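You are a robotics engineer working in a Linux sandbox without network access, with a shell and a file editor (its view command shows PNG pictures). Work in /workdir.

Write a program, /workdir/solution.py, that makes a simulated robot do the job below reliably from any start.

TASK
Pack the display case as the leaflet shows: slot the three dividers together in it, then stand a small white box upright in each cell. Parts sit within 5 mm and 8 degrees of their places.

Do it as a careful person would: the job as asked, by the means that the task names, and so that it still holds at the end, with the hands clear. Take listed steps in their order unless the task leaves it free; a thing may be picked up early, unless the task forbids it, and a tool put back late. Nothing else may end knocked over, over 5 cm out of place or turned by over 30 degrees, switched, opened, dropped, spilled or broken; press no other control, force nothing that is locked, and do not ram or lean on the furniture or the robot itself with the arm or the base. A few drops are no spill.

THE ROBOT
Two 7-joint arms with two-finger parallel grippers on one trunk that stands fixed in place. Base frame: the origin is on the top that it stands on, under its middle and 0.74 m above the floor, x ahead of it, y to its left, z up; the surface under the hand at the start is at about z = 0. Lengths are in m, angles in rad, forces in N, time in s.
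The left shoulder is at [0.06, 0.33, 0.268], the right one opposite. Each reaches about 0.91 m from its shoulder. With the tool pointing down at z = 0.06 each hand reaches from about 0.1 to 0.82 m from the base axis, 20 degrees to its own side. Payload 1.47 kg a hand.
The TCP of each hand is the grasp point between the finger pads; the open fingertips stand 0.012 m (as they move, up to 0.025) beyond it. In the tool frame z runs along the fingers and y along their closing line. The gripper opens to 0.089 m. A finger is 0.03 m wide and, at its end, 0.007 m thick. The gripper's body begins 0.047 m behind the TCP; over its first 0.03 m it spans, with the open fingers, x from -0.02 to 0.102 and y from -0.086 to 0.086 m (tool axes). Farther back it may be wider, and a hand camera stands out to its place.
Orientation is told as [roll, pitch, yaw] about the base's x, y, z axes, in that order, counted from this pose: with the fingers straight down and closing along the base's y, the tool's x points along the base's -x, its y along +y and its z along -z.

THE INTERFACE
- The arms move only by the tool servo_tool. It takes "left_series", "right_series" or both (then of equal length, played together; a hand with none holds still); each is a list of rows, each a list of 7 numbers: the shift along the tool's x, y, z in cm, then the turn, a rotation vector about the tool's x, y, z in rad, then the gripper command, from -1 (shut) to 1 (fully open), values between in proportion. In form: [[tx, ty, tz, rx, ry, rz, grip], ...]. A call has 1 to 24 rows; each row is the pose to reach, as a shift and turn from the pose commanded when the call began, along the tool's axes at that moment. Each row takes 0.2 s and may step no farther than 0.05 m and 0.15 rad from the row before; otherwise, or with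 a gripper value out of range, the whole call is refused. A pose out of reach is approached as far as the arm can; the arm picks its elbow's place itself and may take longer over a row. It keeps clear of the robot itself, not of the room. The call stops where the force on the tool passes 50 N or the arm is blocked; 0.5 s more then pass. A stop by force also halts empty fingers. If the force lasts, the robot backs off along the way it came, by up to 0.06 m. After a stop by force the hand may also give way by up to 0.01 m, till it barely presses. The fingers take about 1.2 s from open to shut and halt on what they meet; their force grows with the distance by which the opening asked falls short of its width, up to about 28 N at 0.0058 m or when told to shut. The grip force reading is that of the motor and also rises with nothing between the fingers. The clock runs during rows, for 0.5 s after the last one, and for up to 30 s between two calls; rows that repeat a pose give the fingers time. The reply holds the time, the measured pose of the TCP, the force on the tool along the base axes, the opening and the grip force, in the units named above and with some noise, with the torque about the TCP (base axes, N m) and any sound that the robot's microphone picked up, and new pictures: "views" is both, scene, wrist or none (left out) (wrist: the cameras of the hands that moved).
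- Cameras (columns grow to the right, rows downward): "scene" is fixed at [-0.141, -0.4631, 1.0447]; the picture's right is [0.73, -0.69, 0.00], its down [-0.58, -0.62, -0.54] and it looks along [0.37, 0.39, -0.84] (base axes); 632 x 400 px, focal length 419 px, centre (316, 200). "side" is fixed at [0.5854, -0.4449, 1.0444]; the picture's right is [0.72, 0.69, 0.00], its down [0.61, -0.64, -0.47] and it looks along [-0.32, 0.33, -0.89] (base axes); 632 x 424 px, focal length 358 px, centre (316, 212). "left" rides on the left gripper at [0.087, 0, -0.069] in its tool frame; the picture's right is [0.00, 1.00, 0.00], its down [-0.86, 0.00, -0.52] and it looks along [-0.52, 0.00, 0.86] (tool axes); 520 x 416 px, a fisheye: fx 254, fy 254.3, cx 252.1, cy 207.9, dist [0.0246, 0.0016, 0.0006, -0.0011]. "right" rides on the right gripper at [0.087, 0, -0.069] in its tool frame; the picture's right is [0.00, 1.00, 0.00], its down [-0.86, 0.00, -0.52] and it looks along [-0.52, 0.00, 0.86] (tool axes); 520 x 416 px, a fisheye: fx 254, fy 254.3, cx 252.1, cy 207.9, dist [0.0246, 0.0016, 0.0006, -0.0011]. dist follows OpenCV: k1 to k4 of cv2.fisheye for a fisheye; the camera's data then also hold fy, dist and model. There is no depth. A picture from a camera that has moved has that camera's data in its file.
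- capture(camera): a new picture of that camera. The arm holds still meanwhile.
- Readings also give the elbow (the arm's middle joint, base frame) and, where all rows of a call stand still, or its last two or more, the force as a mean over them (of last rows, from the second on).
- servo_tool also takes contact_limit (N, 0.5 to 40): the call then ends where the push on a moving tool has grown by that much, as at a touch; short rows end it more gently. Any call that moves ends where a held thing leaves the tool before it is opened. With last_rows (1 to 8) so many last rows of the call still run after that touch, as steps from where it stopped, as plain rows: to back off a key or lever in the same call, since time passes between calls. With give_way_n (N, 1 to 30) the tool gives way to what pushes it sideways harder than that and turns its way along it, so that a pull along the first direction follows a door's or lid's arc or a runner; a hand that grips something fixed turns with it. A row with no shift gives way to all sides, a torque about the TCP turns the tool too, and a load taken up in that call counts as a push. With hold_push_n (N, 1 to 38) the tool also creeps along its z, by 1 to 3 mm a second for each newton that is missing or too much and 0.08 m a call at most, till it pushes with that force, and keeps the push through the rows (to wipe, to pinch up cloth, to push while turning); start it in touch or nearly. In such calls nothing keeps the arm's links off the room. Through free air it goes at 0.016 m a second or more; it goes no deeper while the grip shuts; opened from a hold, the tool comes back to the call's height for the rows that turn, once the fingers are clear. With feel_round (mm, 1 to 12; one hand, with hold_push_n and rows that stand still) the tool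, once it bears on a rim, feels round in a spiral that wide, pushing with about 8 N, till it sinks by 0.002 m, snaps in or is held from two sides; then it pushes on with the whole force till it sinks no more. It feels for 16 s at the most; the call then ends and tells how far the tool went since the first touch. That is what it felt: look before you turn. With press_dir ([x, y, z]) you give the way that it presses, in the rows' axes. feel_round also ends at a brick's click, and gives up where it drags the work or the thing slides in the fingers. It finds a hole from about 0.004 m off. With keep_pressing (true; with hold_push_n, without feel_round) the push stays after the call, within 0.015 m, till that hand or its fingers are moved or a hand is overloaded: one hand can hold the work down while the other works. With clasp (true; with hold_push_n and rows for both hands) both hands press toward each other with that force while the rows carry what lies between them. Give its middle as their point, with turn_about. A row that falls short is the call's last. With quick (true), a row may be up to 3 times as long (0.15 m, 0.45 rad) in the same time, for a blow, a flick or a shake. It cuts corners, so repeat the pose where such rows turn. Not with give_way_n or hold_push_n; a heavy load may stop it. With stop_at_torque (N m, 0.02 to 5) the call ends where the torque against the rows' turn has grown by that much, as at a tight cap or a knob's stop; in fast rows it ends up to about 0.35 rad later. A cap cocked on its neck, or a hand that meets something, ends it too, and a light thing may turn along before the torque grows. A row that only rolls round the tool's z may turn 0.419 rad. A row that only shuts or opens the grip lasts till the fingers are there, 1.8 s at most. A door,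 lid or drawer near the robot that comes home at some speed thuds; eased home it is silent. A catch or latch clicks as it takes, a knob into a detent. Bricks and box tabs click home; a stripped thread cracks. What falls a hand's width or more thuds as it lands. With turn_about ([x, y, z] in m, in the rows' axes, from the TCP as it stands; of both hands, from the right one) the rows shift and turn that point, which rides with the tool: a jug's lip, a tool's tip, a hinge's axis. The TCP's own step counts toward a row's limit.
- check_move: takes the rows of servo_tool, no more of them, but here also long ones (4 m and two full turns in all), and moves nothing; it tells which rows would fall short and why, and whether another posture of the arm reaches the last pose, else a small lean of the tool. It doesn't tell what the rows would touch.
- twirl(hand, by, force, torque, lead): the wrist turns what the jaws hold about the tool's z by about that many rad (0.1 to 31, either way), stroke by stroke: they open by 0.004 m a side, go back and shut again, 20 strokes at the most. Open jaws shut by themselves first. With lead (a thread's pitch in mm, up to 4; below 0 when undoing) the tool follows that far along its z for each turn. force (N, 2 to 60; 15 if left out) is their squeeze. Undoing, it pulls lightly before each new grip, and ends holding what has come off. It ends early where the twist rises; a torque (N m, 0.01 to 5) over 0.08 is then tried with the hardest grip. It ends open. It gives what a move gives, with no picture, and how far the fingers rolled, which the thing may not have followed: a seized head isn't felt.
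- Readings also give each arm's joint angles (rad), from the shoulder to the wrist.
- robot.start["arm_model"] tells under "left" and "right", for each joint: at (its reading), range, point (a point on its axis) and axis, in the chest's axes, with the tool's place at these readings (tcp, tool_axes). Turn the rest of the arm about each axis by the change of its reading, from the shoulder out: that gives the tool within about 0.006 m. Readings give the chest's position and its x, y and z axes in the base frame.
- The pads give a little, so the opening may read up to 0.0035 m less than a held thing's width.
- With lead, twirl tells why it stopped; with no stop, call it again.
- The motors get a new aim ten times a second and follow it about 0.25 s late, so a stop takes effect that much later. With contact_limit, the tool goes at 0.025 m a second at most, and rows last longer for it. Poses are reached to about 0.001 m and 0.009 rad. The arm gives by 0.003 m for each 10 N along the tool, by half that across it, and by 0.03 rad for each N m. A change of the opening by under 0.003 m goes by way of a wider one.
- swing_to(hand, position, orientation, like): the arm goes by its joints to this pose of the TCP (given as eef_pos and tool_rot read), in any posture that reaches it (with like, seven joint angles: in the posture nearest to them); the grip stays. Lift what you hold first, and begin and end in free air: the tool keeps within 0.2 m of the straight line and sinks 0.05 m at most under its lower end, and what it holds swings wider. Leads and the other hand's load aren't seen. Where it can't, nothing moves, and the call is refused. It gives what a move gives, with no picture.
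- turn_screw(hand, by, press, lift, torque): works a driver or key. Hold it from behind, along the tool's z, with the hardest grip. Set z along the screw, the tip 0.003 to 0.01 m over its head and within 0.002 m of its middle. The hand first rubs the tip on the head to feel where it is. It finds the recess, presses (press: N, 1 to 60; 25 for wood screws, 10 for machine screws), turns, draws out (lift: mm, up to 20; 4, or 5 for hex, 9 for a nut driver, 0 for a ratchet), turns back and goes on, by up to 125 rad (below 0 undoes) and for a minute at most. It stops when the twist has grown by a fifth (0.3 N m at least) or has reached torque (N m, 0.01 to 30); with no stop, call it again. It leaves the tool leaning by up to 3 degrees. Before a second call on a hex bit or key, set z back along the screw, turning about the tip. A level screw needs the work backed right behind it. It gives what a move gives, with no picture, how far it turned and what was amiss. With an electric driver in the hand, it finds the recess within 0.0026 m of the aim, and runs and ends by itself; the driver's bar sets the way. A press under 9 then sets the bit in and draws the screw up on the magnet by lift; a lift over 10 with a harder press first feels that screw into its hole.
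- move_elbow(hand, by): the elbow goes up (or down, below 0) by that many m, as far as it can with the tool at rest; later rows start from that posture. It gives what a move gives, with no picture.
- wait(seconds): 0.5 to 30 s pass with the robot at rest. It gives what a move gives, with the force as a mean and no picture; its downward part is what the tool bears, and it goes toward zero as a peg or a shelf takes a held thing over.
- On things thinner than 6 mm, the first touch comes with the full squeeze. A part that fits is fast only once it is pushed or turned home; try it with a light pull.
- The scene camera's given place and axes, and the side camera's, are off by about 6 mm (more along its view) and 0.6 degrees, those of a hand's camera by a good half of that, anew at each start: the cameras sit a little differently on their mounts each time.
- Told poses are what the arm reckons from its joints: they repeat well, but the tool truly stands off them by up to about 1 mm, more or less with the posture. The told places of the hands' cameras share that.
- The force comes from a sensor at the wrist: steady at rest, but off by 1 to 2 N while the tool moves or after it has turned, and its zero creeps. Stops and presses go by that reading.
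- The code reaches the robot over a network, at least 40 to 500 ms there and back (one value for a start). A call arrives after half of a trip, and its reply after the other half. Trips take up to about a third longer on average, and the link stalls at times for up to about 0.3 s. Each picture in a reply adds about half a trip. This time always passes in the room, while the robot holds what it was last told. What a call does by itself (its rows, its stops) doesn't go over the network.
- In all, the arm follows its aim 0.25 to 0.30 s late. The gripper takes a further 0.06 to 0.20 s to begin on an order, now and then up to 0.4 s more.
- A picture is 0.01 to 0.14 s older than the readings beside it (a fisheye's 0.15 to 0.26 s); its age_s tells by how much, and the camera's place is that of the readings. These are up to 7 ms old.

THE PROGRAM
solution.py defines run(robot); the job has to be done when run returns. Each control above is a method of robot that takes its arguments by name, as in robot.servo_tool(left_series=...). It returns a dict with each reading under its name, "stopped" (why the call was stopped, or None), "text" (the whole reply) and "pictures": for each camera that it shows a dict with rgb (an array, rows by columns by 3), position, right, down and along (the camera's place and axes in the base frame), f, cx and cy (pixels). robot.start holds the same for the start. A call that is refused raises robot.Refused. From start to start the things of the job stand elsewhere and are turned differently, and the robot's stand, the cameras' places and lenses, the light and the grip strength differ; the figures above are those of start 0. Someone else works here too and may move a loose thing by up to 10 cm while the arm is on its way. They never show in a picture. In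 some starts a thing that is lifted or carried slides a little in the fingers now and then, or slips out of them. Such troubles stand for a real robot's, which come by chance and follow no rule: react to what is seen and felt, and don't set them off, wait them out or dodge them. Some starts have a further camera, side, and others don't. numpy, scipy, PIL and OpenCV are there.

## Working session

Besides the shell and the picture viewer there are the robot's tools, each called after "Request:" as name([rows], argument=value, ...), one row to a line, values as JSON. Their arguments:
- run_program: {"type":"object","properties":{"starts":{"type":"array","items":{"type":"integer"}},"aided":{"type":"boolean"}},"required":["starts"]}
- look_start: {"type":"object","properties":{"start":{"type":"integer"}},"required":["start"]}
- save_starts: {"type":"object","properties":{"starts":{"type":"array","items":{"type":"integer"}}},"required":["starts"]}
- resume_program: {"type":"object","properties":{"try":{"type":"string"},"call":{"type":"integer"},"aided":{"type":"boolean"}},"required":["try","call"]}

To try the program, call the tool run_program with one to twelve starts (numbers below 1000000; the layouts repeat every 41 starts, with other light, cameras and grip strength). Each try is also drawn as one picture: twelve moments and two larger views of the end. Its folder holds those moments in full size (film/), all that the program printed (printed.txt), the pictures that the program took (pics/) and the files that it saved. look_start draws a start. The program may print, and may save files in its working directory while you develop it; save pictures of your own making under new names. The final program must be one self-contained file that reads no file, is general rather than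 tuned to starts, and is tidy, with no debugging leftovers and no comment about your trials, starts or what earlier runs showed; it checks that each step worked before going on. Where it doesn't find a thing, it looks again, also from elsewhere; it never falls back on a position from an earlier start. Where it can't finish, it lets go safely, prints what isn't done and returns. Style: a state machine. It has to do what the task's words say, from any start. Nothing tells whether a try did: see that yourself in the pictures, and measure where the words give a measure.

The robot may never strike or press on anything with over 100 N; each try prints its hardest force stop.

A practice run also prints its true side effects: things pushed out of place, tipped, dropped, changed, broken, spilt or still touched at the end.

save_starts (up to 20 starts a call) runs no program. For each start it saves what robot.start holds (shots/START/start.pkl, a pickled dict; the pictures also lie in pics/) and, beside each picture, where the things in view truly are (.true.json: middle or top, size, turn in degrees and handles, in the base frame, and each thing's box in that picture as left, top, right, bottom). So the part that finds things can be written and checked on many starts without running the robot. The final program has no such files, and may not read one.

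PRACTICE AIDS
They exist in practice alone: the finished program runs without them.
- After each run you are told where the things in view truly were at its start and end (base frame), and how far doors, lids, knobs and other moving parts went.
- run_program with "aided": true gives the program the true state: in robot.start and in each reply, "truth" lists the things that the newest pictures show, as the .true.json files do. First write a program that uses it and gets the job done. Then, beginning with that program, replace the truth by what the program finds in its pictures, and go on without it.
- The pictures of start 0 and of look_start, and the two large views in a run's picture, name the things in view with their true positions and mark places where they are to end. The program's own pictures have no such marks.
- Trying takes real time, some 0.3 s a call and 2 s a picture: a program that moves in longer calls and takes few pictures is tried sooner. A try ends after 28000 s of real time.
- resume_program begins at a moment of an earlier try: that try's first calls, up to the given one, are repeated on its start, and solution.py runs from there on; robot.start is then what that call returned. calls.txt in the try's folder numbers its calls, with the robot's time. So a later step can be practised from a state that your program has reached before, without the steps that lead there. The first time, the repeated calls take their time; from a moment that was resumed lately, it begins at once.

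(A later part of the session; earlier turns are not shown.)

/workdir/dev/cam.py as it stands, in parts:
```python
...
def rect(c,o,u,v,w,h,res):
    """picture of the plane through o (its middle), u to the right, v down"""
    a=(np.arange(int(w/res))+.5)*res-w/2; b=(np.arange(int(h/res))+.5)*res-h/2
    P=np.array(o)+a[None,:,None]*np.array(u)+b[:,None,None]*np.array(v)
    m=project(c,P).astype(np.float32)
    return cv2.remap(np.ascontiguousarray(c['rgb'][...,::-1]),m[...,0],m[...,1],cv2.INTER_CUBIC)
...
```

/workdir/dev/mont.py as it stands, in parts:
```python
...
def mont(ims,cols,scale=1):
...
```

```bash
cd /workdir; cat dev/p3_plan.py dev/aided.py
```

```text
# ------------------------------------------------------------------------------ planning

MAST = np.array([(0.03, 0, 0.085, 0.04), (0, 0, 0.03, 0.045), (-0.07, 0, 0.085, 0.04)]
                + [(*point, 0.024) for point in np.linspace((0, 0, 0.1), (-0.19, 0, 0.75), 20)])
CARRY_FLOOR = 0.140     # the lowest that a load's underside travels
TRAVEL_HEIGHT = 0.22    # the lowest that an empty hand travels
SWING_HEIGHT = 0.37


@dataclass
class Transfer:
    """One way to take a part and put it somewhere."""
    arm: Arm
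    part: Thing
    grasp: np.ndarray   # the tool's pose in the part's frame
    goal: np.ndarray    # the part's pose when put down
    cost: float


class Bench:
    """What is known to stand on the bench, and the ways round it."""

    def __init__(self, arms):
        self.arms = arms
        self.things = []

    def all(self, kind, packed=None):
        return [t for t in self.things if kind in t.kind and packed in (None, t.packed)]

    @property
    def case(self):
        return next(iter(self.all("case")), None)

    def other(self, arm):
        return next(a for a in self.arms if a is not arm)

    def room(self, balls, skip=()):
        """The least gap between the balls and the things, the mast and the back board."""
        points, radii = balls[:, :3], balls[:, 3]
        gaps = [thing.distance(points) for thing in self.things if thing not in skip]
        if self.case:
            gaps.append(self.case.middle[0] + BOARD_BEHIND_CASE - points[:, 0])
        return min([ball_gap(balls, MAST)] + [(gap - radii).min() for gap in gaps])

    def leeway(self, arm, pose, joints, opening, load=None, skip=()):
        """The least gap round the arm, its hand and its load (balls in the tool frame)."""
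        links = arm.link_balls(joints)
        hand = placed_balls(pose, hand_balls(opening))
        moving = np.r_[links[3:], hand]
        other = self.other(arm).parked_balls
        gap = min(self.room(moving, skip), ball_gap(moving, other), ball_gap(hand, links[:9]) + 0.005)
        if load is not None:
            load = placed_balls(pose, load)
            gap = min(gap, self.room(load, skip), ball_gap(load, np.r_[links, other]))
        return gap

    def ways(self, arm, start, end):
        """Paths from `start` to `end`, shortest first; each turns the hand the way its wrist allows."""
        a, b = start[:3, 3], end[:3, 3]
        headings = []
        for pose in (start, end):
            nominal = arm.azimuth(pose[:3, 3]) + arm.span_and_roll(pose)[1]
            headings.append(nominal + wrap(yaw_of(pose) - nominal))
        tilts = [inverse(upright(pose[:3, 3], yaw_of(pose))) @ pose for pose in (start, end)]
        z = (a[2] + b[2]) / 2
        vias = [[]] + [[(x, (a[1] + b[1]) / 2, z)] for x in (0.2, 0.27, 0.34, 0.41)]
        vias += [[(x, a[1], a[2]), (x, b[1], b[2])] for x in (0.27, 0.34, 0.41)]
        vias += [[(b[0], a[1], z)], [(a[0], b[1], z)]]
        for radius in (0.27, 0.34, 0.44):
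            angles = np.linspace(arm.azimuth(a), arm.azimuth(b), 4)
            vias.append([(*(arm.shoulder[:2] + radius * np.array([np.cos(t), np.sin(t)])), z) for t in angles])
        lines = [np.array([a, *via, b]) for via in vias]
        lengths = [np.r_[0, np.cumsum(np.linalg.norm(np.diff(line, axis=0), axis=1) + 1e-6)] for line in lines]
        for line, length in sorted(zip(lines, lengths), key=lambda pair: pair[1][-1]):
            for window in ((0, 1), (0.3, 0.7), (0.5, 1), (0, 0.5)):
                turning = abs(headings[1] - headings[0]) / (window[1] - window[0])
                path = []
                for share in np.linspace(0, 1, 2 + int(max(length[-1] / 0.04, turning / 0.13)))[1:]:
                    position = [np.interp(share * length[-1], length, axis) for axis in line.T]
                    turned = np.interp(share, window, (0, 1))
                    path.append(upright(position, np.interp(turned, (0, 1), headings)) @ between(*tilts, turned))
                yield path

    def route(self, arm, start, joints, end, opening, load=None, skip=()):
        """The first clear path from `start` to `end`, or None."""
        last = arm.elbow_up(end)
        if last is None:
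            return None
        ends = min(self.leeway(arm, pose, q, opening, load, skip) for pose, q in ((start, joints), (end, last)))
        needed = min(0.015, ends - 0.003)
        for path in self.ways(arm, start, end):
            q = joints
            for pose in path:
                q = arm.solve(pose, q)
                if q is None or abs(q[6]) > 3.0 or self.leeway(arm, pose, q, opening, load, skip) < needed:
                    break
            else:
                return path
        return None

    def column_cost(self, arm, part, grasp, pose, opening, skip):
        """What it costs to hold `part` at `pose` and straight above it, up to carrying height."""
        low = pose @ grasp
        high = lifted(part, pose) @ grasp
        cost = arm.strain(low) + arm.strain(high)
        if not np.isfinite(cost):
            return np.inf
        gap = np.inf
        for share in (0, 0.5, 1):
            tool = between(low, high, share)
            joints = arm.elbow_up(tool)
            if joints is None:
                return np.inf
            gap = min(gap, self.leeway(arm, tool, joints, opening, skip=skip))
        return cost + 3 * max(0, 1 - gap / 0.015) ** 2 if gap > 0 else np.inf

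    def pickups(self, part):
        """The (arm, grasp, cost) by which `part` can be lifted from where it stands."""
        options = [(arm, grasp, cost + self.column_cost(arm, part, grasp, part.pose, approach_opening(part), [part]))
                   for arm in self.arms for grasp, cost in grasps(part)]
        return [option for option in options if np.isfinite(option[2])]

    def transfers(self, part, goal, pickups):
        """The ways to bring `part` to `goal`, either end first, cheapest first."""
        skip = [t for t in self.things if t.packed or t is part or t is self.case]
        options = [Transfer(arm, part, grasp, pose,
                            cost + self.column_cost(arm, part, grasp, pose, 2 * part.half[1], skip))
                   for arm, grasp, cost in pickups for pose in (goal, goal @ HALF_TURN)]
        return sorted((t for t in options if np.isfinite(t.cost)), key=lambda t: t.cost)


def ball_gap(first, second):
    distances = np.linalg.norm(first[:, None, :3] - second[None, :, :3], axis=2)
    return (distances - first[:, None, 3] - second[None, :, 3]).min()


def lifted(part, pose):
    return at_height(pose, CARRY_FLOOR + part.half[2])


def load_balls(part, grasp):
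    points = carry(inverse(grasp), part.skin())
    return np.c_[points, np.zeros(len(points))]


def approach_opening(part):
    return 2 * part.half[1] + 0.020


def grasps(part):
    """Tool poses that pinch the top of `part`, with their costs.

    A long divider is taken off its middle, where the fingers would land on the short one.
    """
    depth = 0.022 if part.kind == "box" else 0.030
    offsets = {"box": (0, -0.02, 0.02), "short divider": (0, 0.052), "long divider": (0.03, 0.05)}
    for end, offset, lean in itertools.product((0, np.pi), offsets[part.kind], (0, 0.2, -0.2, 0.4)):
        z = part.half[2] - depth + fingertip(2 * part.half[1]) * np.cos(lean) + FINGER_WIDTH / 2 * abs(np.sin(lean))
        grasp = upright((0, 0, 0), end) @ tool_pose((offset - 0.012 * np.sin(lean), 0, z), 0, lean)
        yield grasp, 2.5 * abs(lean) + 2 * abs(offset) / part.half[0]


def view_pose(target, heading, lean, distance):
    """The tool pose from which the hand's camera sees `target` clear of the fingers."""
    pose = tool_pose(target, heading, lean)
    return pose @ frame(-CAMERA_PLACE - distance * np.array([-np.sin(0.28), 0, np.cos(0.28)]))

import pickle
np.set_printoptions(precision=4,suppress=True,linewidth=200)
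def things_of(T):
    out=[]
    for t in T:
        k={'display case':'case','small white box':'box'}.get(t['name'],t['name'])
        if k not in SIZES: continue
        P=upright(t['centre'],np.radians(t['yaw']))
        if k=='leaflet': P=P@frame((0,-0.023,0),(-LEAFLET_LEAN,0,0))
        out.append(Thing(k,P)); out[-1].tilt=t['tilt']
    return out
class Aided:
    def __init__(s,robot):
        s.robot=robot; s.rd=dict(robot.start); s.arms=[Arm(robot,h,s.rd) for h in('left','right')]
        s.B=Bench(s.arms); s.log=[]
    def now(s,part,p=None):
        p=part.middle if p is None else p
        return min([t for t in things_of(s.rd['truth']) if t.kind==part.kind],key=lambda t:np.linalg.norm(t.middle-p),default=part)
    def cap(s,name,tag,force=False):
        if not (force or tag.split()[0] in PICS): return
        r=s.robot.capture(camera=name); s.rd['truth']=r['truth']
        s.log.append(dict(tag=tag,name=name,pic=r['pictures'][name],truth=r['truth'],rd={k:v for k,v in s.rd.items() if k not in('pictures','truth','text')}))
    def show(s,a,tag,part):
        P=a.pose;t=s.now(part,P[:3,3]-[0,0,.05]);h=carry(inverse(P),t.middle)*1e3
        print(f"{s.rd['clock']:.0f}",a.name[0],tag,P[:3,3],'F',a.reading('force'),'w',a.opening,a.reading('gripper_force'),'|',t.middle,round(np.degrees(yaw_of(t.pose))),t.tilt,'inhand',h.round(1),s.rd['stopped'] and s.rd['stopped'][14:70] or '',s.rd.pop('heard',''))
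        if tag=='grip': s.h=h
        elif tag in('lift','carry','over','in') and np.linalg.norm(h-s.h)>2: print('   SLIP',part.kind,tag,(h-s.h).round(1),t.tilt,t.middle); s.h=h
    def travel(s,a,end,load=None,skip=()):
        path=s.B.route(a,a.aim,a.joints,end,max(a.asked_opening,a.opening),load,skip)
        if path is None: raise Setback('no route')
        if not a.move(*path,step=0.048): print('   travel failed',s.rd['stopped'],a.joints); return False
        if load is None and np.abs(a.elbow_up(end)-a.joints).max()>0.35:
            q=a.joints
            if not a.swing(end) or np.abs(a.elbow_up(end)-a.joints).max()>0.2: print('   swing odd',q,a.joints,a.elbow_up(end))
        return True
    def park(s,a):
        P=a.parking
        if apart(a.pose,P)[0]>0.02:
            s.travel(a,P)
    def job(s):
        B=s.B
        for a in s.arms: a.move(at_height(a.aim,SWING_HEIGHT))
        for a in sorted(s.arms,key=lambda a:-abs(a.pose[1,3])): print('swing',a.swing(a.parking))
        s.cap('scene','scene')
        B.things=things_of(s.robot.start['truth'])
        if not B.case: B.things.append(Thing('case',upright((.285,.25,.04),-np.pi/2)))
        C=B.case.pose
        if 'survey' in PICS:
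          for a in s.arms[::-1]:
            for az in (.95,0,-.85):
                az*=a.side
                if not a.swing(tool_pose(a.shoulder+(.38*np.cos(az),.38*np.sin(az),.11),az,.25)): print('swing failed')
                s.cap(a.name,'survey')
            for dh,lean,dist in((-1.6,0,.21),(-.5,.35,.26),(.5,0,.21),(1.6,.2,.24)):
                c=B.case.middle+UP*.04
                P=view_pose(c,a.azimuth(c)+dh,lean,dist)
                try: s.travel(a,P);s.cap(a.name,'calib')
                except Setback: print('no calib view',a.name,dh,a.strain(P))
            s.park(a)
        if ONLY_SURVEY: return
        goals=[('short',C@upright((0,0,.007),np.pi/2))]+[('long',C@frame((0,y*.0285,.007))) for y in(1,-1)]+[('box',C@frame((x*.061,y*.057,.0205))) for y in(1,0,-1) for x in(-1,1)]
        for it in range(14):
            if not goals: break
            kind=goals[0][0];G=[g for k,g in goals if k==kind];Ps=B.all(kind,False)
            pk=[sorted(B.pickups(p),key=lambda o:o[2])[:10] for p in Ps]
            TT=[[B.transfers(p,g,k) for p,k in zip(Ps,pk)] for g in G]
            M=np.array([[t[0].cost if t else 99 for t in row] for row in TT])
            t=TT[0][linear_sum_assignment(M)[1][0]][0];a=t.arm;p=t.part
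            s.park(s.arms[1-s.arms.index(a)])
            g=p.pose@t.grasp;up=lifted(p,p.pose)@t.grasp
            a.asked_opening=approach_opening(p)
            s.travel(a,up); s.cap(a.name,'high '+kind)
            a.move(shifted(g,UP*.05),rest=1); s.cap(a.name,'hover '+kind)
            def moved(when):
                n=s.now(p)
                if np.linalg.norm(n.middle-p.middle)>.003:
                    print('   MOVED',when,p.kind,p.middle,np.degrees(yaw_of(p.pose)),n.middle,np.degrees(yaw_of(n.pose)));p.pose=n.pose;a.move(up);return True
            if moved('hover'): continue
            if not a.move(g,step=.01,contact_limit=6): s.show(a,'blocked',p)
            if moved('down'): continue
            a.set_opening(0 if kind!='box' else BOXGRIP);s.show(a,'grip',p); s.cap(a.name,'grip '+kind)
            a.move(shifted(g,UP*.03),step=.015);a.move(up);s.show(a,'lift',p)
            if a.opening<p.half[1]*2-.0028-.002*(kind=='box'): print('LOST');return
            s.travel(a,lifted(p,t.goal)@t.grasp,load_balls(p,t.grasp),[p]);s.show(a,'carry',p)
            if np.linalg.norm(s.h)>95: print('LOST');return
            n=s.now(p,a.pose[:3,3]-[0,0,.05]);off=(a.pose@inverse(t.grasp))[:3,3]-n.middle
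            if n.tilt>=1:
                for sg in(1,-1):
                    g2=frame(rotvec=(0,sg*np.radians(n.tilt),0))@t.grasp
                    a.move(shifted(lifted(p,t.goal)@g2,UP*.01),rest=1);n2=s.now(p,a.pose[:3,3]-[0,0,.05])
                    if n2.tilt<n.tilt: break
                t.grasp=g2;off=(a.pose@inverse(t.grasp))[:3,3]-n2.middle
            off[np.abs(off)<.0012]=0
            end=shifted(t.goal@t.grasp,off)
            a.move(shifted(end,UP*(.1 if kind!='box' else .122)),rest=1);a.settle(shifted(end,UP*(.1 if kind!='box' else .122)));s.show(a,'over',p);s.cap(a.name,'over '+kind)
            a.move(shifted(end,-UP*.006),step=.005,contact_limit=5);s.show(a,'in',p);print('   left mm',((a.pose[:3,3]-end[:3,3])*1e3).round(1),a.joints)
            if a.pose[2,3]-end[2,3]>.025: print('STUCK');return
            a.set_opening(.016 if kind!='box' else .0515);s.show(a,'open',p)
            a.move(shifted(a.aim,UP*.04),step=.01);a.move(lifted(p,t.goal)@t.grasp);s.show(a,'up',p);s.cap(a.name,'after '+kind)
            p.pose=t.goal;p.packed=True;goals.pop(0)
            for q in B.things:
                if q.kind!='leaflet' and any(k.kind==q.kind for k in things_of(s.rd['truth'])):
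                    n=s.now(q)
                    if .003<np.linalg.norm(n.middle-q.middle)<.105: print('   OFF',q.kind,q.packed,q.middle,n.middle)
        print('DONE')
Thing.tilt=-1
def run(robot):
    s=Aided(robot)
    import io,contextlib
    buf=io.StringIO()
    try:
        with contextlib.redirect_stdout(buf): s.job()
    finally:
        pickle.dump(s.log,open('log.pkl','wb'));open('out.txt','w').write(buf.getvalue())
```

```bash
cd /workdir; cat dev/cam.py dev/truth.py dev/mont.py dev/t_plan.py; ls runs; cat runs/010_start2/out.txt
```

```text
import numpy as np, cv2
def project(c,P):
    P=np.asarray(P,float); M=np.array([c['right'],c['down'],c['along']])
    q=(P-c['position'])@M.T
    if c.get('model')=='fisheye':
        r=np.hypot(q[...,0],q[...,1]); th=np.arctan2(r,q[...,2]); k=c['dist']; t2=th*th
        d=th*(1+t2*(k[0]+t2*(k[1]+t2*(k[2]+t2*k[3]))))/np.maximum(r,1e-9)
        return np.stack([c['cx']+c['f']*q[...,0]*d,c['cy']+c['fy']*q[...,1]*d],-1)
    return np.stack([c['cx']+c['f']*q[...,0]/q[...,2],c['cy']+c['f']*q[...,1]/q[...,2]],-1)
def rect(c,o,u,v,w,h,res):
    """picture of the plane through o (its middle), u to the right, v down"""
    a=(np.arange(int(w/res))+.5)*res-w/2; b=(np.arange(int(h/res))+.5)*res-h/2
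    P=np.array(o)+a[None,:,None]*np.array(u)+b[:,None,None]*np.array(v)
    m=project(c,P).astype(np.float32)
    return cv2.remap(np.ascontiguousarray(c['rgb'][...,::-1]),m[...,0],m[...,1],cv2.INTER_CUBIC)
def grid(im,w,h,res,u0=0,v0=0,sv=1,step=0.01):
    im=im.copy()
    for k in range(-40,41):
        x=int((k*step-u0+w/2)/res); y=int((sv*(k*step-v0)+h/2)/res)
        if 0<=x<im.shape[1]: cv2.line(im,(x,0),(x,8),(0,255,255)); cv2.putText(im,str(round(k*step*1000)),(x-8,20),0,.35,(0,255,255))
        if 0<=y<im.shape[0]: cv2.line(im,(0,y),(8,y),(0,255,255)); cv2.putText(im,str(round(k*step*1000)),(10,y+4),0,.35,(0,255,255))
        for j in range(-40,41):
            y=int((sv*(j*step-v0)+h/2)/res)
            if 0<=x<im.shape[1] and 0<=y<im.shape[0]: cv2.circle(im,(x,y),1,(0,255,255),-1)
    return im
import json,glob,pickle,numpy as np
def truth(s):
    T={}
    for f in glob.glob(f'/workdir/shots/{s}/pics/*.true.json'):
        for t in json.load(open(f))['things']:
            T[(t['name'],tuple(t['centre']))]=t
    return [t for k,t in sorted(T.items())]
def start(s): return pickle.load(open(f'/workdir/shots/{s}/start.pkl','rb'))
import sys,pickle,cv2,numpy as np
def mont(ims,cols,scale=1):
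    h=max(i.shape[0] for i in ims); w=max(i.shape[1] for i in ims)
    rows=(len(ims)+cols-1)//cols
    M=np.zeros((rows*h,cols*w,3),np.uint8)
    for k,i in enumerate(ims):
        M[k//cols*h:k//cols*h+i.shape[0],k%cols*w:k%cols*w+i.shape[1]]=i
    if scale!=1: M=cv2.resize(M,None,fx=scale,fy=scale,interpolation=cv2.INTER_CUBIC if scale>1 else cv2.INTER_AREA)
    return M
import sys,time
exec(''.join(open(f'/workdir/dev/{p}.py').read() for p in('p1_geometry','p2_arm','p3_plan')))
from truth import truth,start
class R: pass
def things_of(T):
    out=[]
    for t in T:
        k={'display case':'case','small white box':'box'}.get(t['name'],t['name'])
        if k not in SIZES: continue
        P=upright(t['centre'],np.radians(t['yaw']))
        if k=='leaflet': P=P@frame((0,-0.023,0),(-LEAFLET_LEAN,0,0))
        out.append(Thing(k,P))
    return out
def desc(t):
    lean=np.arcsin(t.grasp[2,0]);return f"{t.arm.name[0]}{t.cost:.1f}"+(f"/l{lean:.1f}" if abs(lean)>.01 else '')+(f"/o{t.grasp[0,3]*1e3:.0f}" if abs(t.grasp[0,3])>.01 else '')
if __name__=='__main__':
  for s in range(41):
    r=R();r.start=start(s);rd=dict(r.start);arms=[Arm(r,h,rd) for h in('left','right')]
    for a in arms:
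        P=tool_pose((.06,a.side*.72,.37),a.side*1.57);rd[a.name+'_joint angles']=a.elbow_up(P);rd[a.name+'_eef_pos']=P[:3,3]
    B=Bench(arms);B.things=things_of(truth(s))
    if not B.case: B.things.append(Thing('case',upright((.285,.25,.04),-np.pi/2)))
    C=B.case.pose;t0=time.time();out=[]
    goals=[('short',C@upright((0,0,.007),np.pi/2))]+[('long',C@frame((0,y*.0285,.007))) for y in(1,-1)]+[('box',C@frame((x*.061,y*.057,.0205))) for y in(1,0,-1) for x in(-1,1)]
    pk={p:B.pickups(p) for p in B.all('box')+B.all('divider')}
    for kind in('short','long','box'):
        G=[g for k,g in goals if k==kind];Ps=B.all(kind)
        TT=[[B.transfers(p,g,sorted(pk[p],key=lambda o:o[2])[:12]) for p in Ps] for g in G]
        M=np.array([[t[0].cost if t else 99 for t in row] for row in TT])
        for i,j in zip(*linear_sum_assignment(M)):
            if not TT[i][j]: out.append('NONE(%d)'%len(pk[Ps[j]]));continue
            t=TT[i][j][0];p=t.part;a=lifted(p,p.pose)@t.grasp
            ok=B.route(t.arm,a,t.arm.elbow_up(a),lifted(p,t.goal)@t.grasp,2*p.half[1],load_balls(p,t.grasp),[p])
            out.append(desc(t)+('' if ok else ' NOROUTE'));p.pose=t.goal;p.packed=True
    print(s,' '.join(out),f'{time.time()-t0:.0f}s',flush=True)
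004_start0
005_start0
006_start40
007_start18
008_start0
008_start18
008_start29
009_start0
009_start18
009_start29
010_start0
010_start18
010_start2
010_start22
010_start29
010_start33
010_start6
010_start8
swing True
swing True
87 l grip [0.3267 0.5389 0.0907] F [-0.1  0.   0.2] w 0.0028 24.6 | [0.327 0.539 0.052] -114 0 inhand [ 0.3  0.3 38.7]  
89 l lift [0.3273 0.5392 0.121 ] F [-0.1  0.2 -0.6] w 0.0 23.1 | [0.327 0.54  0.052] -114 0 inhand [ 0.6 -0.5 69. ]  1 (left hand): the held thing left the tool; the comman 
   SLIP short divider lift [ 0.3 -0.8 30.3] 0 [0.327 0.54  0.052]
LOST
```

```bash
cd /workdir/dev; cat > logs.py <<'E'
import pickle,numpy as np,cv2
from mont import mont
def log(s,run='010'): return pickle.load(open(f'/workdir/runs/{run}_start{s}/log.pkl','rb'))
def bgr(p): return np.ascontiguousarray(p['rgb'][...,::-1])
E
python -c "
from logs import *
L=log(33)
print([(i,l['tag'],l['name'][0]) for i,l in enumerate(L)])
cv2.imwrite('../v/a.png',mont([bgr(l['pic']) for l in L if l['tag'] in('survey',)],3))
cv2.imwrite('../v/b.png',mont([bgr(l['pic']) for l in L if l['tag'] in('calib',)],4,.9))
print(L[1]['pic'].keys(),L[1]['rd'].keys())
print(L[1]['truth'][:3])
"
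```

```text
[(0, 'scene', 's'), (1, 'survey', 'r'), (2, 'survey', 'r'), (3, 'survey', 'r'), (4, 'calib', 'r'), (5, 'calib', 'r'), (6, 'calib', 'r'), (7, 'calib', 'r'), (8, 'survey', 'l'), (9, 'survey', 'l'), (10, 'survey', 'l'), (11, 'calib', 'l'), (12, 'calib', 'l'), (13, 'calib', 'l'), (14, 'calib', 'l'), (15, 'high short', 'l'), (16, 'hover short', 'l'), (17, 'grip short', 'l'), (18, 'over short', 'l'), (19, 'after short', 'l'), (20, 'high long', 'l'), (21, 'hover long', 'l'), (22, 'grip long', 'l'), (23, 'over long', 'l'), (24, 'after long', 'l'), (25, 'high long', 'l'), (26, 'hover long', 'l'), (27, 'grip long', 'l'), (28, 'over long', 'l'), (29, 'after long', 'l'), (30, 'high box', 'l'), (31, 'hover box', 'l'), (32, 'grip box', 'l'), (33, 'over box', 'l'), (34, 'after box', 'l'), (35, 'high box', 'l'), (36, 'hover box', 'l'), (37, 'grip box', 'l'), (38, 'over box', 'l'), (39, 'after box', 'l'), (40, 'high box', 'r'), (41, 'hover box', 'r'), (42, 'grip box', 'r'), (43, 'over box', 'r'), (44, 'after box', 'r'), (45, 'high box', 'l'), (46, 'hover box', 'l'), (47, 'grip box', 'l'), (48, 'over box', 'l'), (49, 'after box', 'l'), (50, 'high box', 'r'), (51, 'hover box', 'r'), (52, 'grip box', 'r'), (53, 'over box', 'r'), (54, 'after box', 'r'), (55, 'high box', 'r'), (56, 'hover box', 'r'), (57, 'grip box', 'r'), (58, 'over box', 'r'), (59, 'after box', 'r')]
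dict_keys(['position', 'right', 'down', 'along', 'f', 'cx', 'cy', 'fy', 'dist', 'model', 'age_s', 'rgb']) dict_keys(['stopped', 'clock', 'left_eef_pos', 'left_tool_rot', 'left_force', 'left_moment', 'left_width', 'left_gripper_force', 'left_joint angles', 'left_elbow', 'right_eef_pos', 'right_tool_rot', 'right_force', 'right_moment', 'right_width', 'right_gripper_force', 'right_joint angles', 'right_elbow', 'chest position', 'chest axes', 'arm_model', "left joints allow a turn about the tool's z of", "right joints allow a turn about the tool's z of"])
[{'name': 'short divider', 'centre': [0.157, 0.484, 0.052], 'size': [0.179, 0.003, 0.088], 'yaw': -66.0, 'tilt': 0, 'foot_top_z': [0.008, 0.096]}, {'name': 'long divider', 'centre': [0.214, 0.508, 0.052], 'size': [0.239, 0.003, 0.088], 'yaw': -66.0, 'tilt': 0, 'foot_top_z': [0.008, 0.096]}, {'name': 'long divider', 'centre': [0.271, 0.533, 0.052], 'size': [0.239, 0.003, 0.088], 'yaw': -66.0, 'tilt': 0, 'foot_top_z': [0.008, 0.096]}]
```

View /workdir/v/a.png

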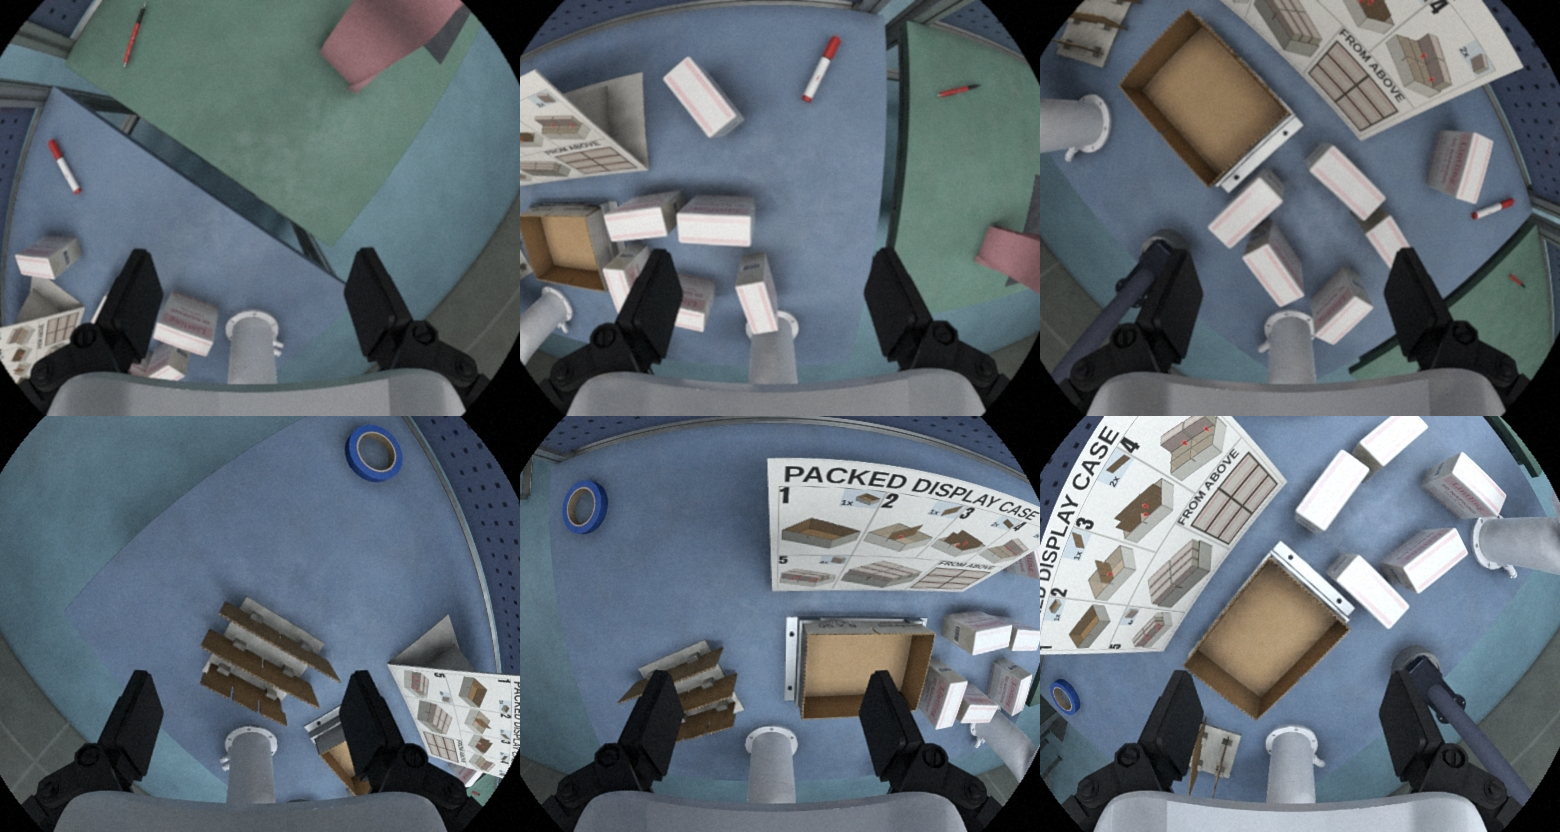

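View /workdir/v/b.png

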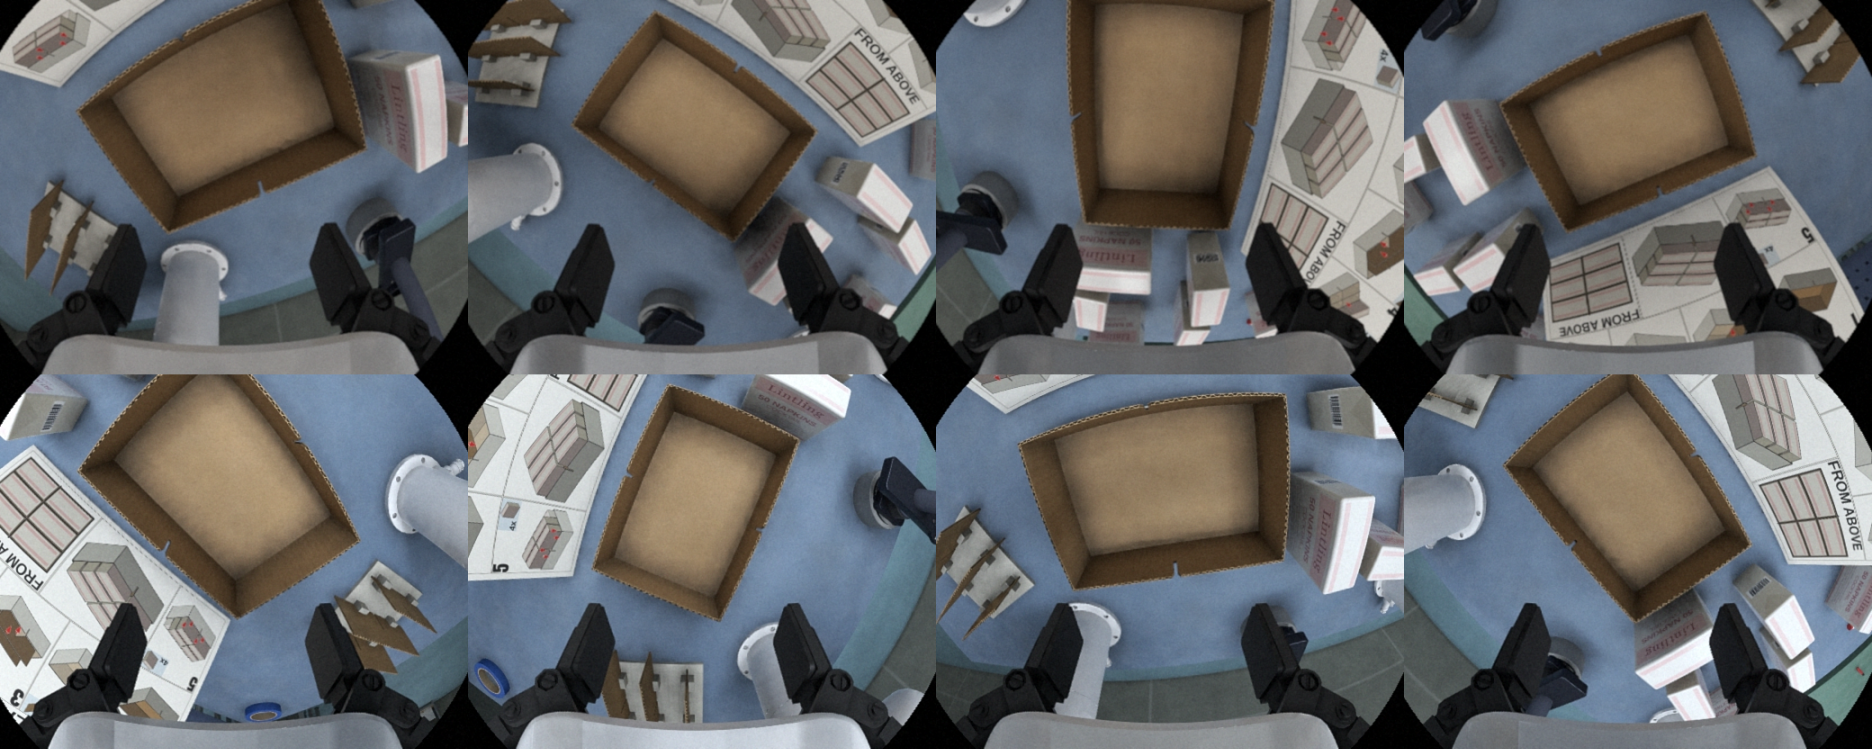

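```bash
cd /workdir/dev; python -c "
from logs import *
L=log(33)
cv2.imwrite('../v/a.png',mont([bgr(L[i]['pic']) for i in range(15,30)],5,.75))
cv2.imwrite('../v/b.png',mont([bgr(L[i]['pic']) for i in list(range(30,35))+list(range(45,50))+list(range(55,60))],5,.75))
"
```

```text
(no output)
```

View /workdir/v/a.png

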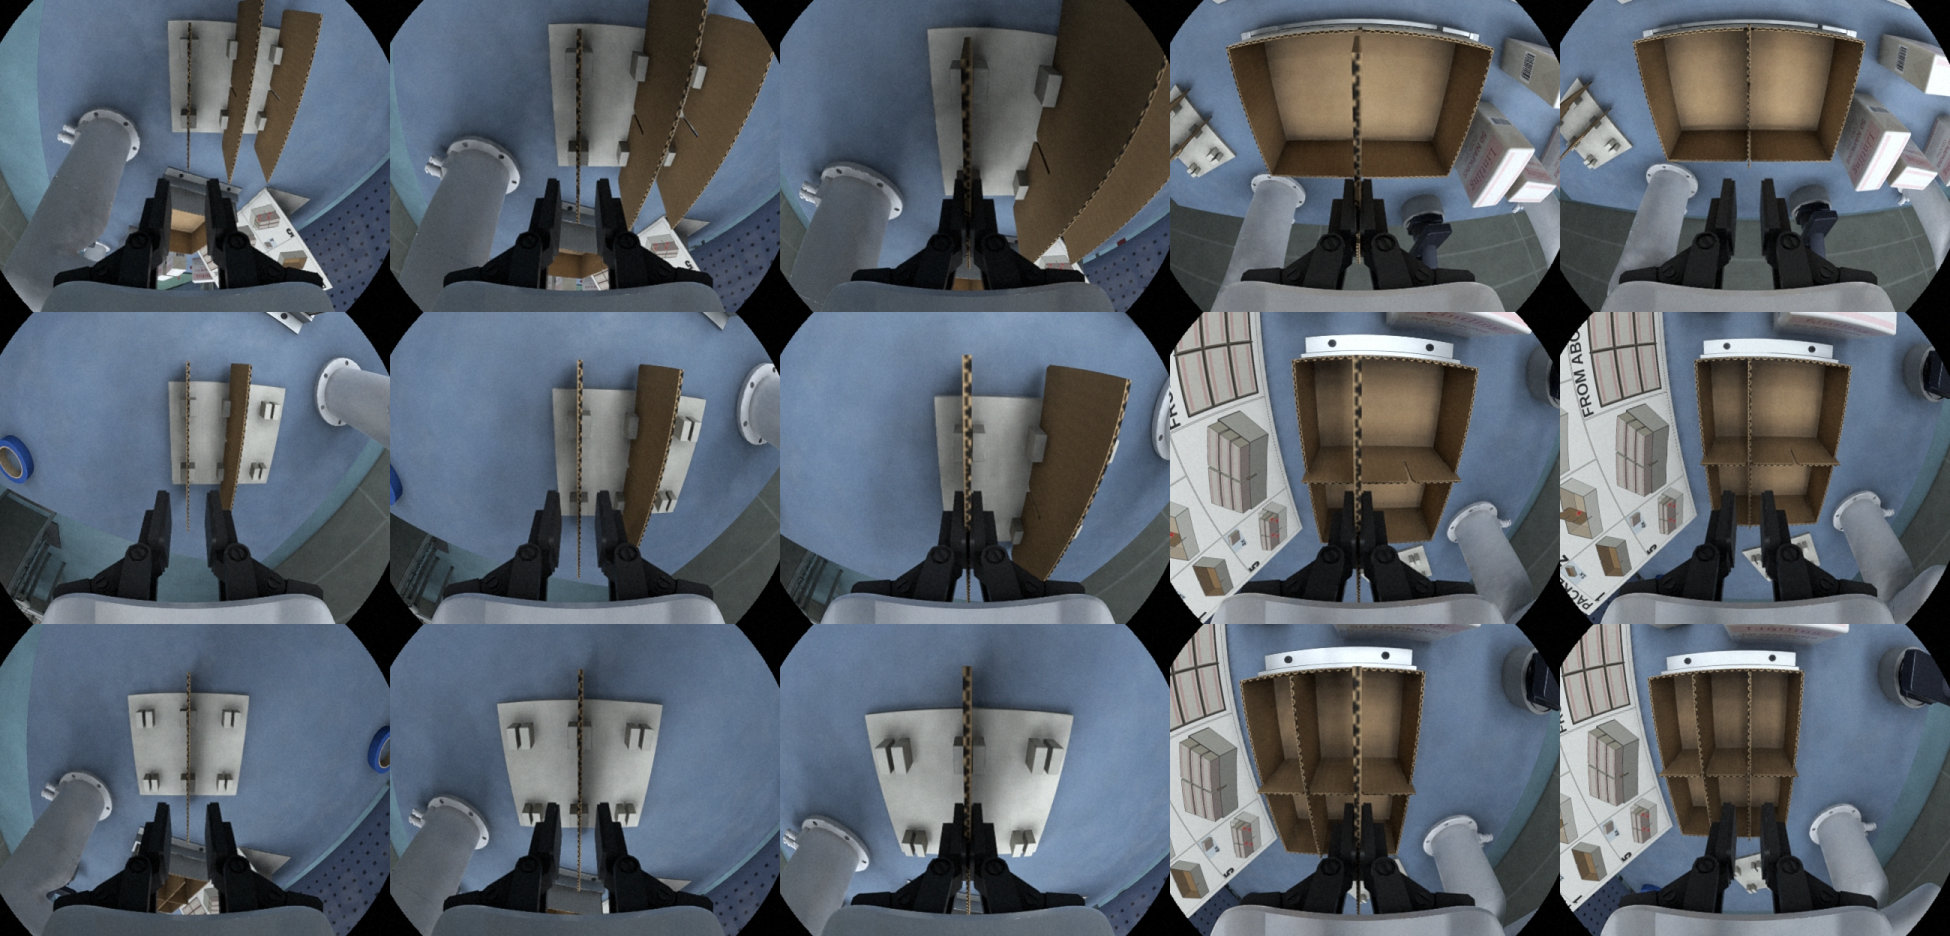

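View /workdir/v/b.png

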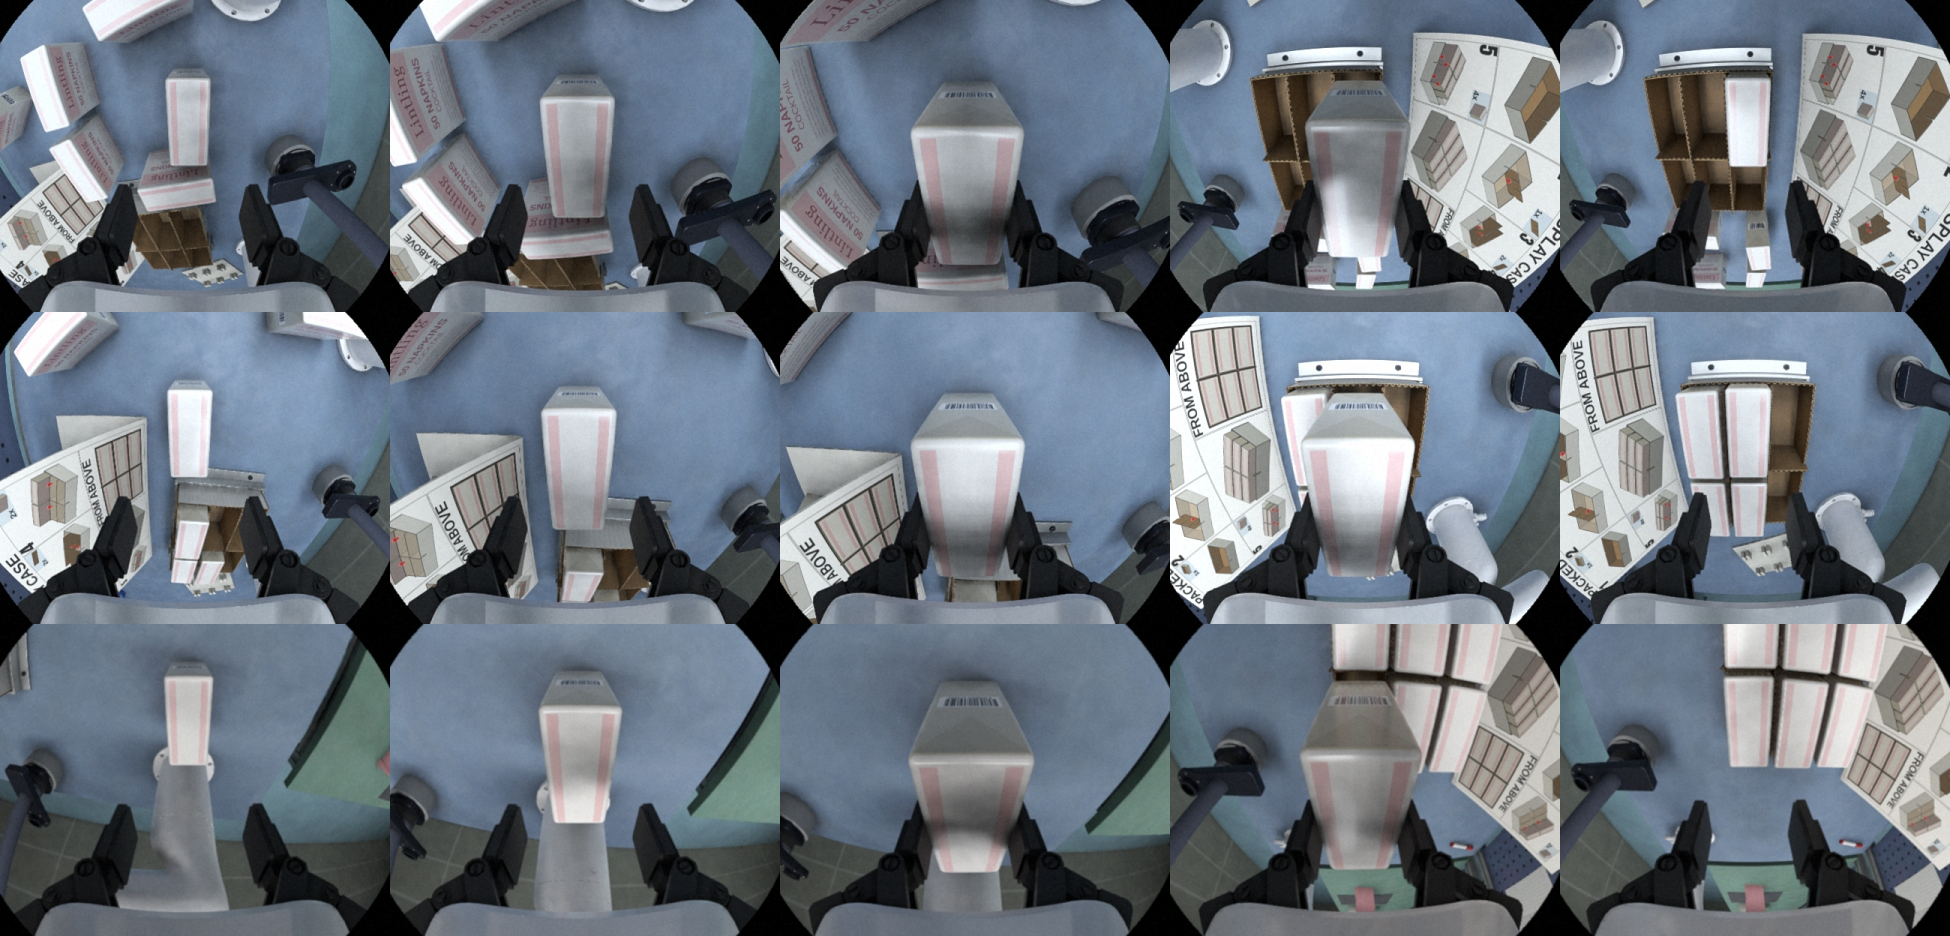

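```bash
cd /workdir/dev; python -c "
from logs import *
from cam import *
ims=[]
for s in (18,0,29,6,22,8,33,2):
    L=log(s)
    for h in ('left','right'):
        c=[l for l in L if l['tag']=='calib' and l['name']==h]
        l=c[min(2,len(c)-1)]
        t=[t for t in l['truth'] if t['name']=='display case'][0]
        o=np.array(t['centre'])+[-.0855,0,.04]
        im=rect(l['pic'],o,(0,1,0),(1,0,0),.26,.018,.00028)
        cv2.putText(im,f'{s}{h[0]} {np.linalg.norm(l[\"pic\"][\"position\"]-o):.2f}',(0,12),0,.45,(0,255,255))
        ims.append(im)
for s in (18,0,29,6,22,8,33):
    L=log(s)
    for tag in ('grip short','grip long'):
        l=[l for l in L if l['tag']==tag][0]
        p=np.array(l['rd'][l['name']+'_eef_pos'])
        t=min([t for t in l['truth'] if 'divider' in t['name']],key=lambda t:np.linalg.norm(t['centre']-p))
        y=np.radians(t['yaw']);u=np.array([np.cos(y),np.sin(y),0]);v=np.cross(u,[0,0,1])
        ims.append(rect(l['pic'],np.array(t['centre'])+[0,0,.044],u,v,.26,.018,.00028))
cv2.imwrite('../v/a.png',mont(ims,2))
"
```

```text
Traceback (most recent call last):
  File "<string>", line 18, in <module>
    l=[l for l in L if l['tag']==tag][0]
      ~~~~~~~~~~~~~~~~~~~~~~~~~~~~~~~^^^
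IndexError: list index out of range
```

View /workdir/v/a.png

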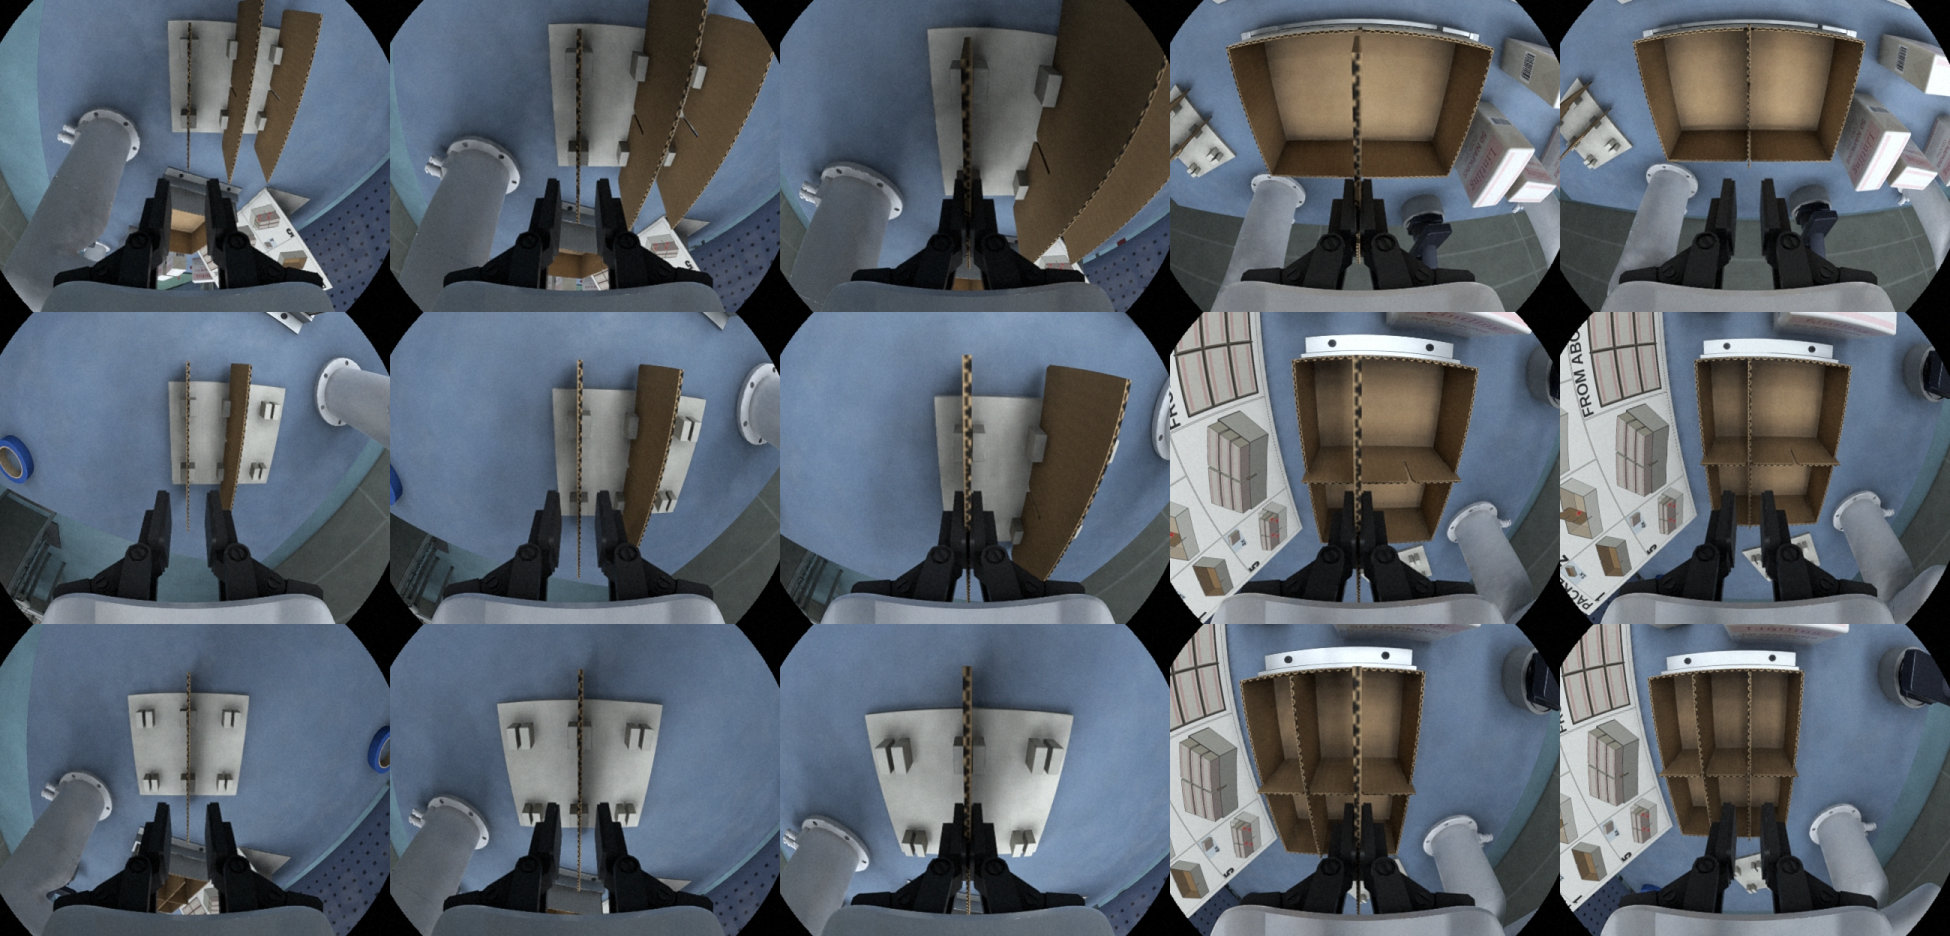

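```bash
cd /workdir/dev; python -c "
from logs import *
from cam import *
ims=[]
for s in (18,0,29,6,22,8,33,2):
    L=log(s)
    for h in ('left','right'):
        c=[l for l in L if l['tag']=='calib' and l['name']==h]
        l=c[min(2,len(c)-1)]
        t=[t for t in l['truth'] if t['name']=='display case'][0]
        o=np.array(t['centre'])+[-.0855,0,.04]
        im=rect(l['pic'],o,(0,1,0),(1,0,0),.26,.018,.00028)
        cv2.putText(im,f'{s}{h[0]} {np.linalg.norm(l[\"pic\"][\"position\"]-o):.2f}',(0,12),0,.45,(0,255,255))
        ims.append(im)
for s in (18,0,29,22,33):
    L=log(s)
    for tag in ('grip short','grip long'):
        l=[l for l in L if l['tag']==tag][0]
        p=np.array(l['rd'][l['name']+'_eef_pos'])
        t=min([t for t in l['truth'] if 'divider' in t['name']],key=lambda t:np.linalg.norm(t['centre']-p))
        y=np.radians(t['yaw']);u=np.array([np.cos(y),np.sin(y),0]);v=np.cross(u,[0,0,1])
        ims.append(rect(l['pic'],np.array(t['centre'])+[0,0,.044],u,v,.26,.018,.00028))
cv2.imwrite('../v/c.png',mont(ims,2))
"
```

```text
(no output)
```

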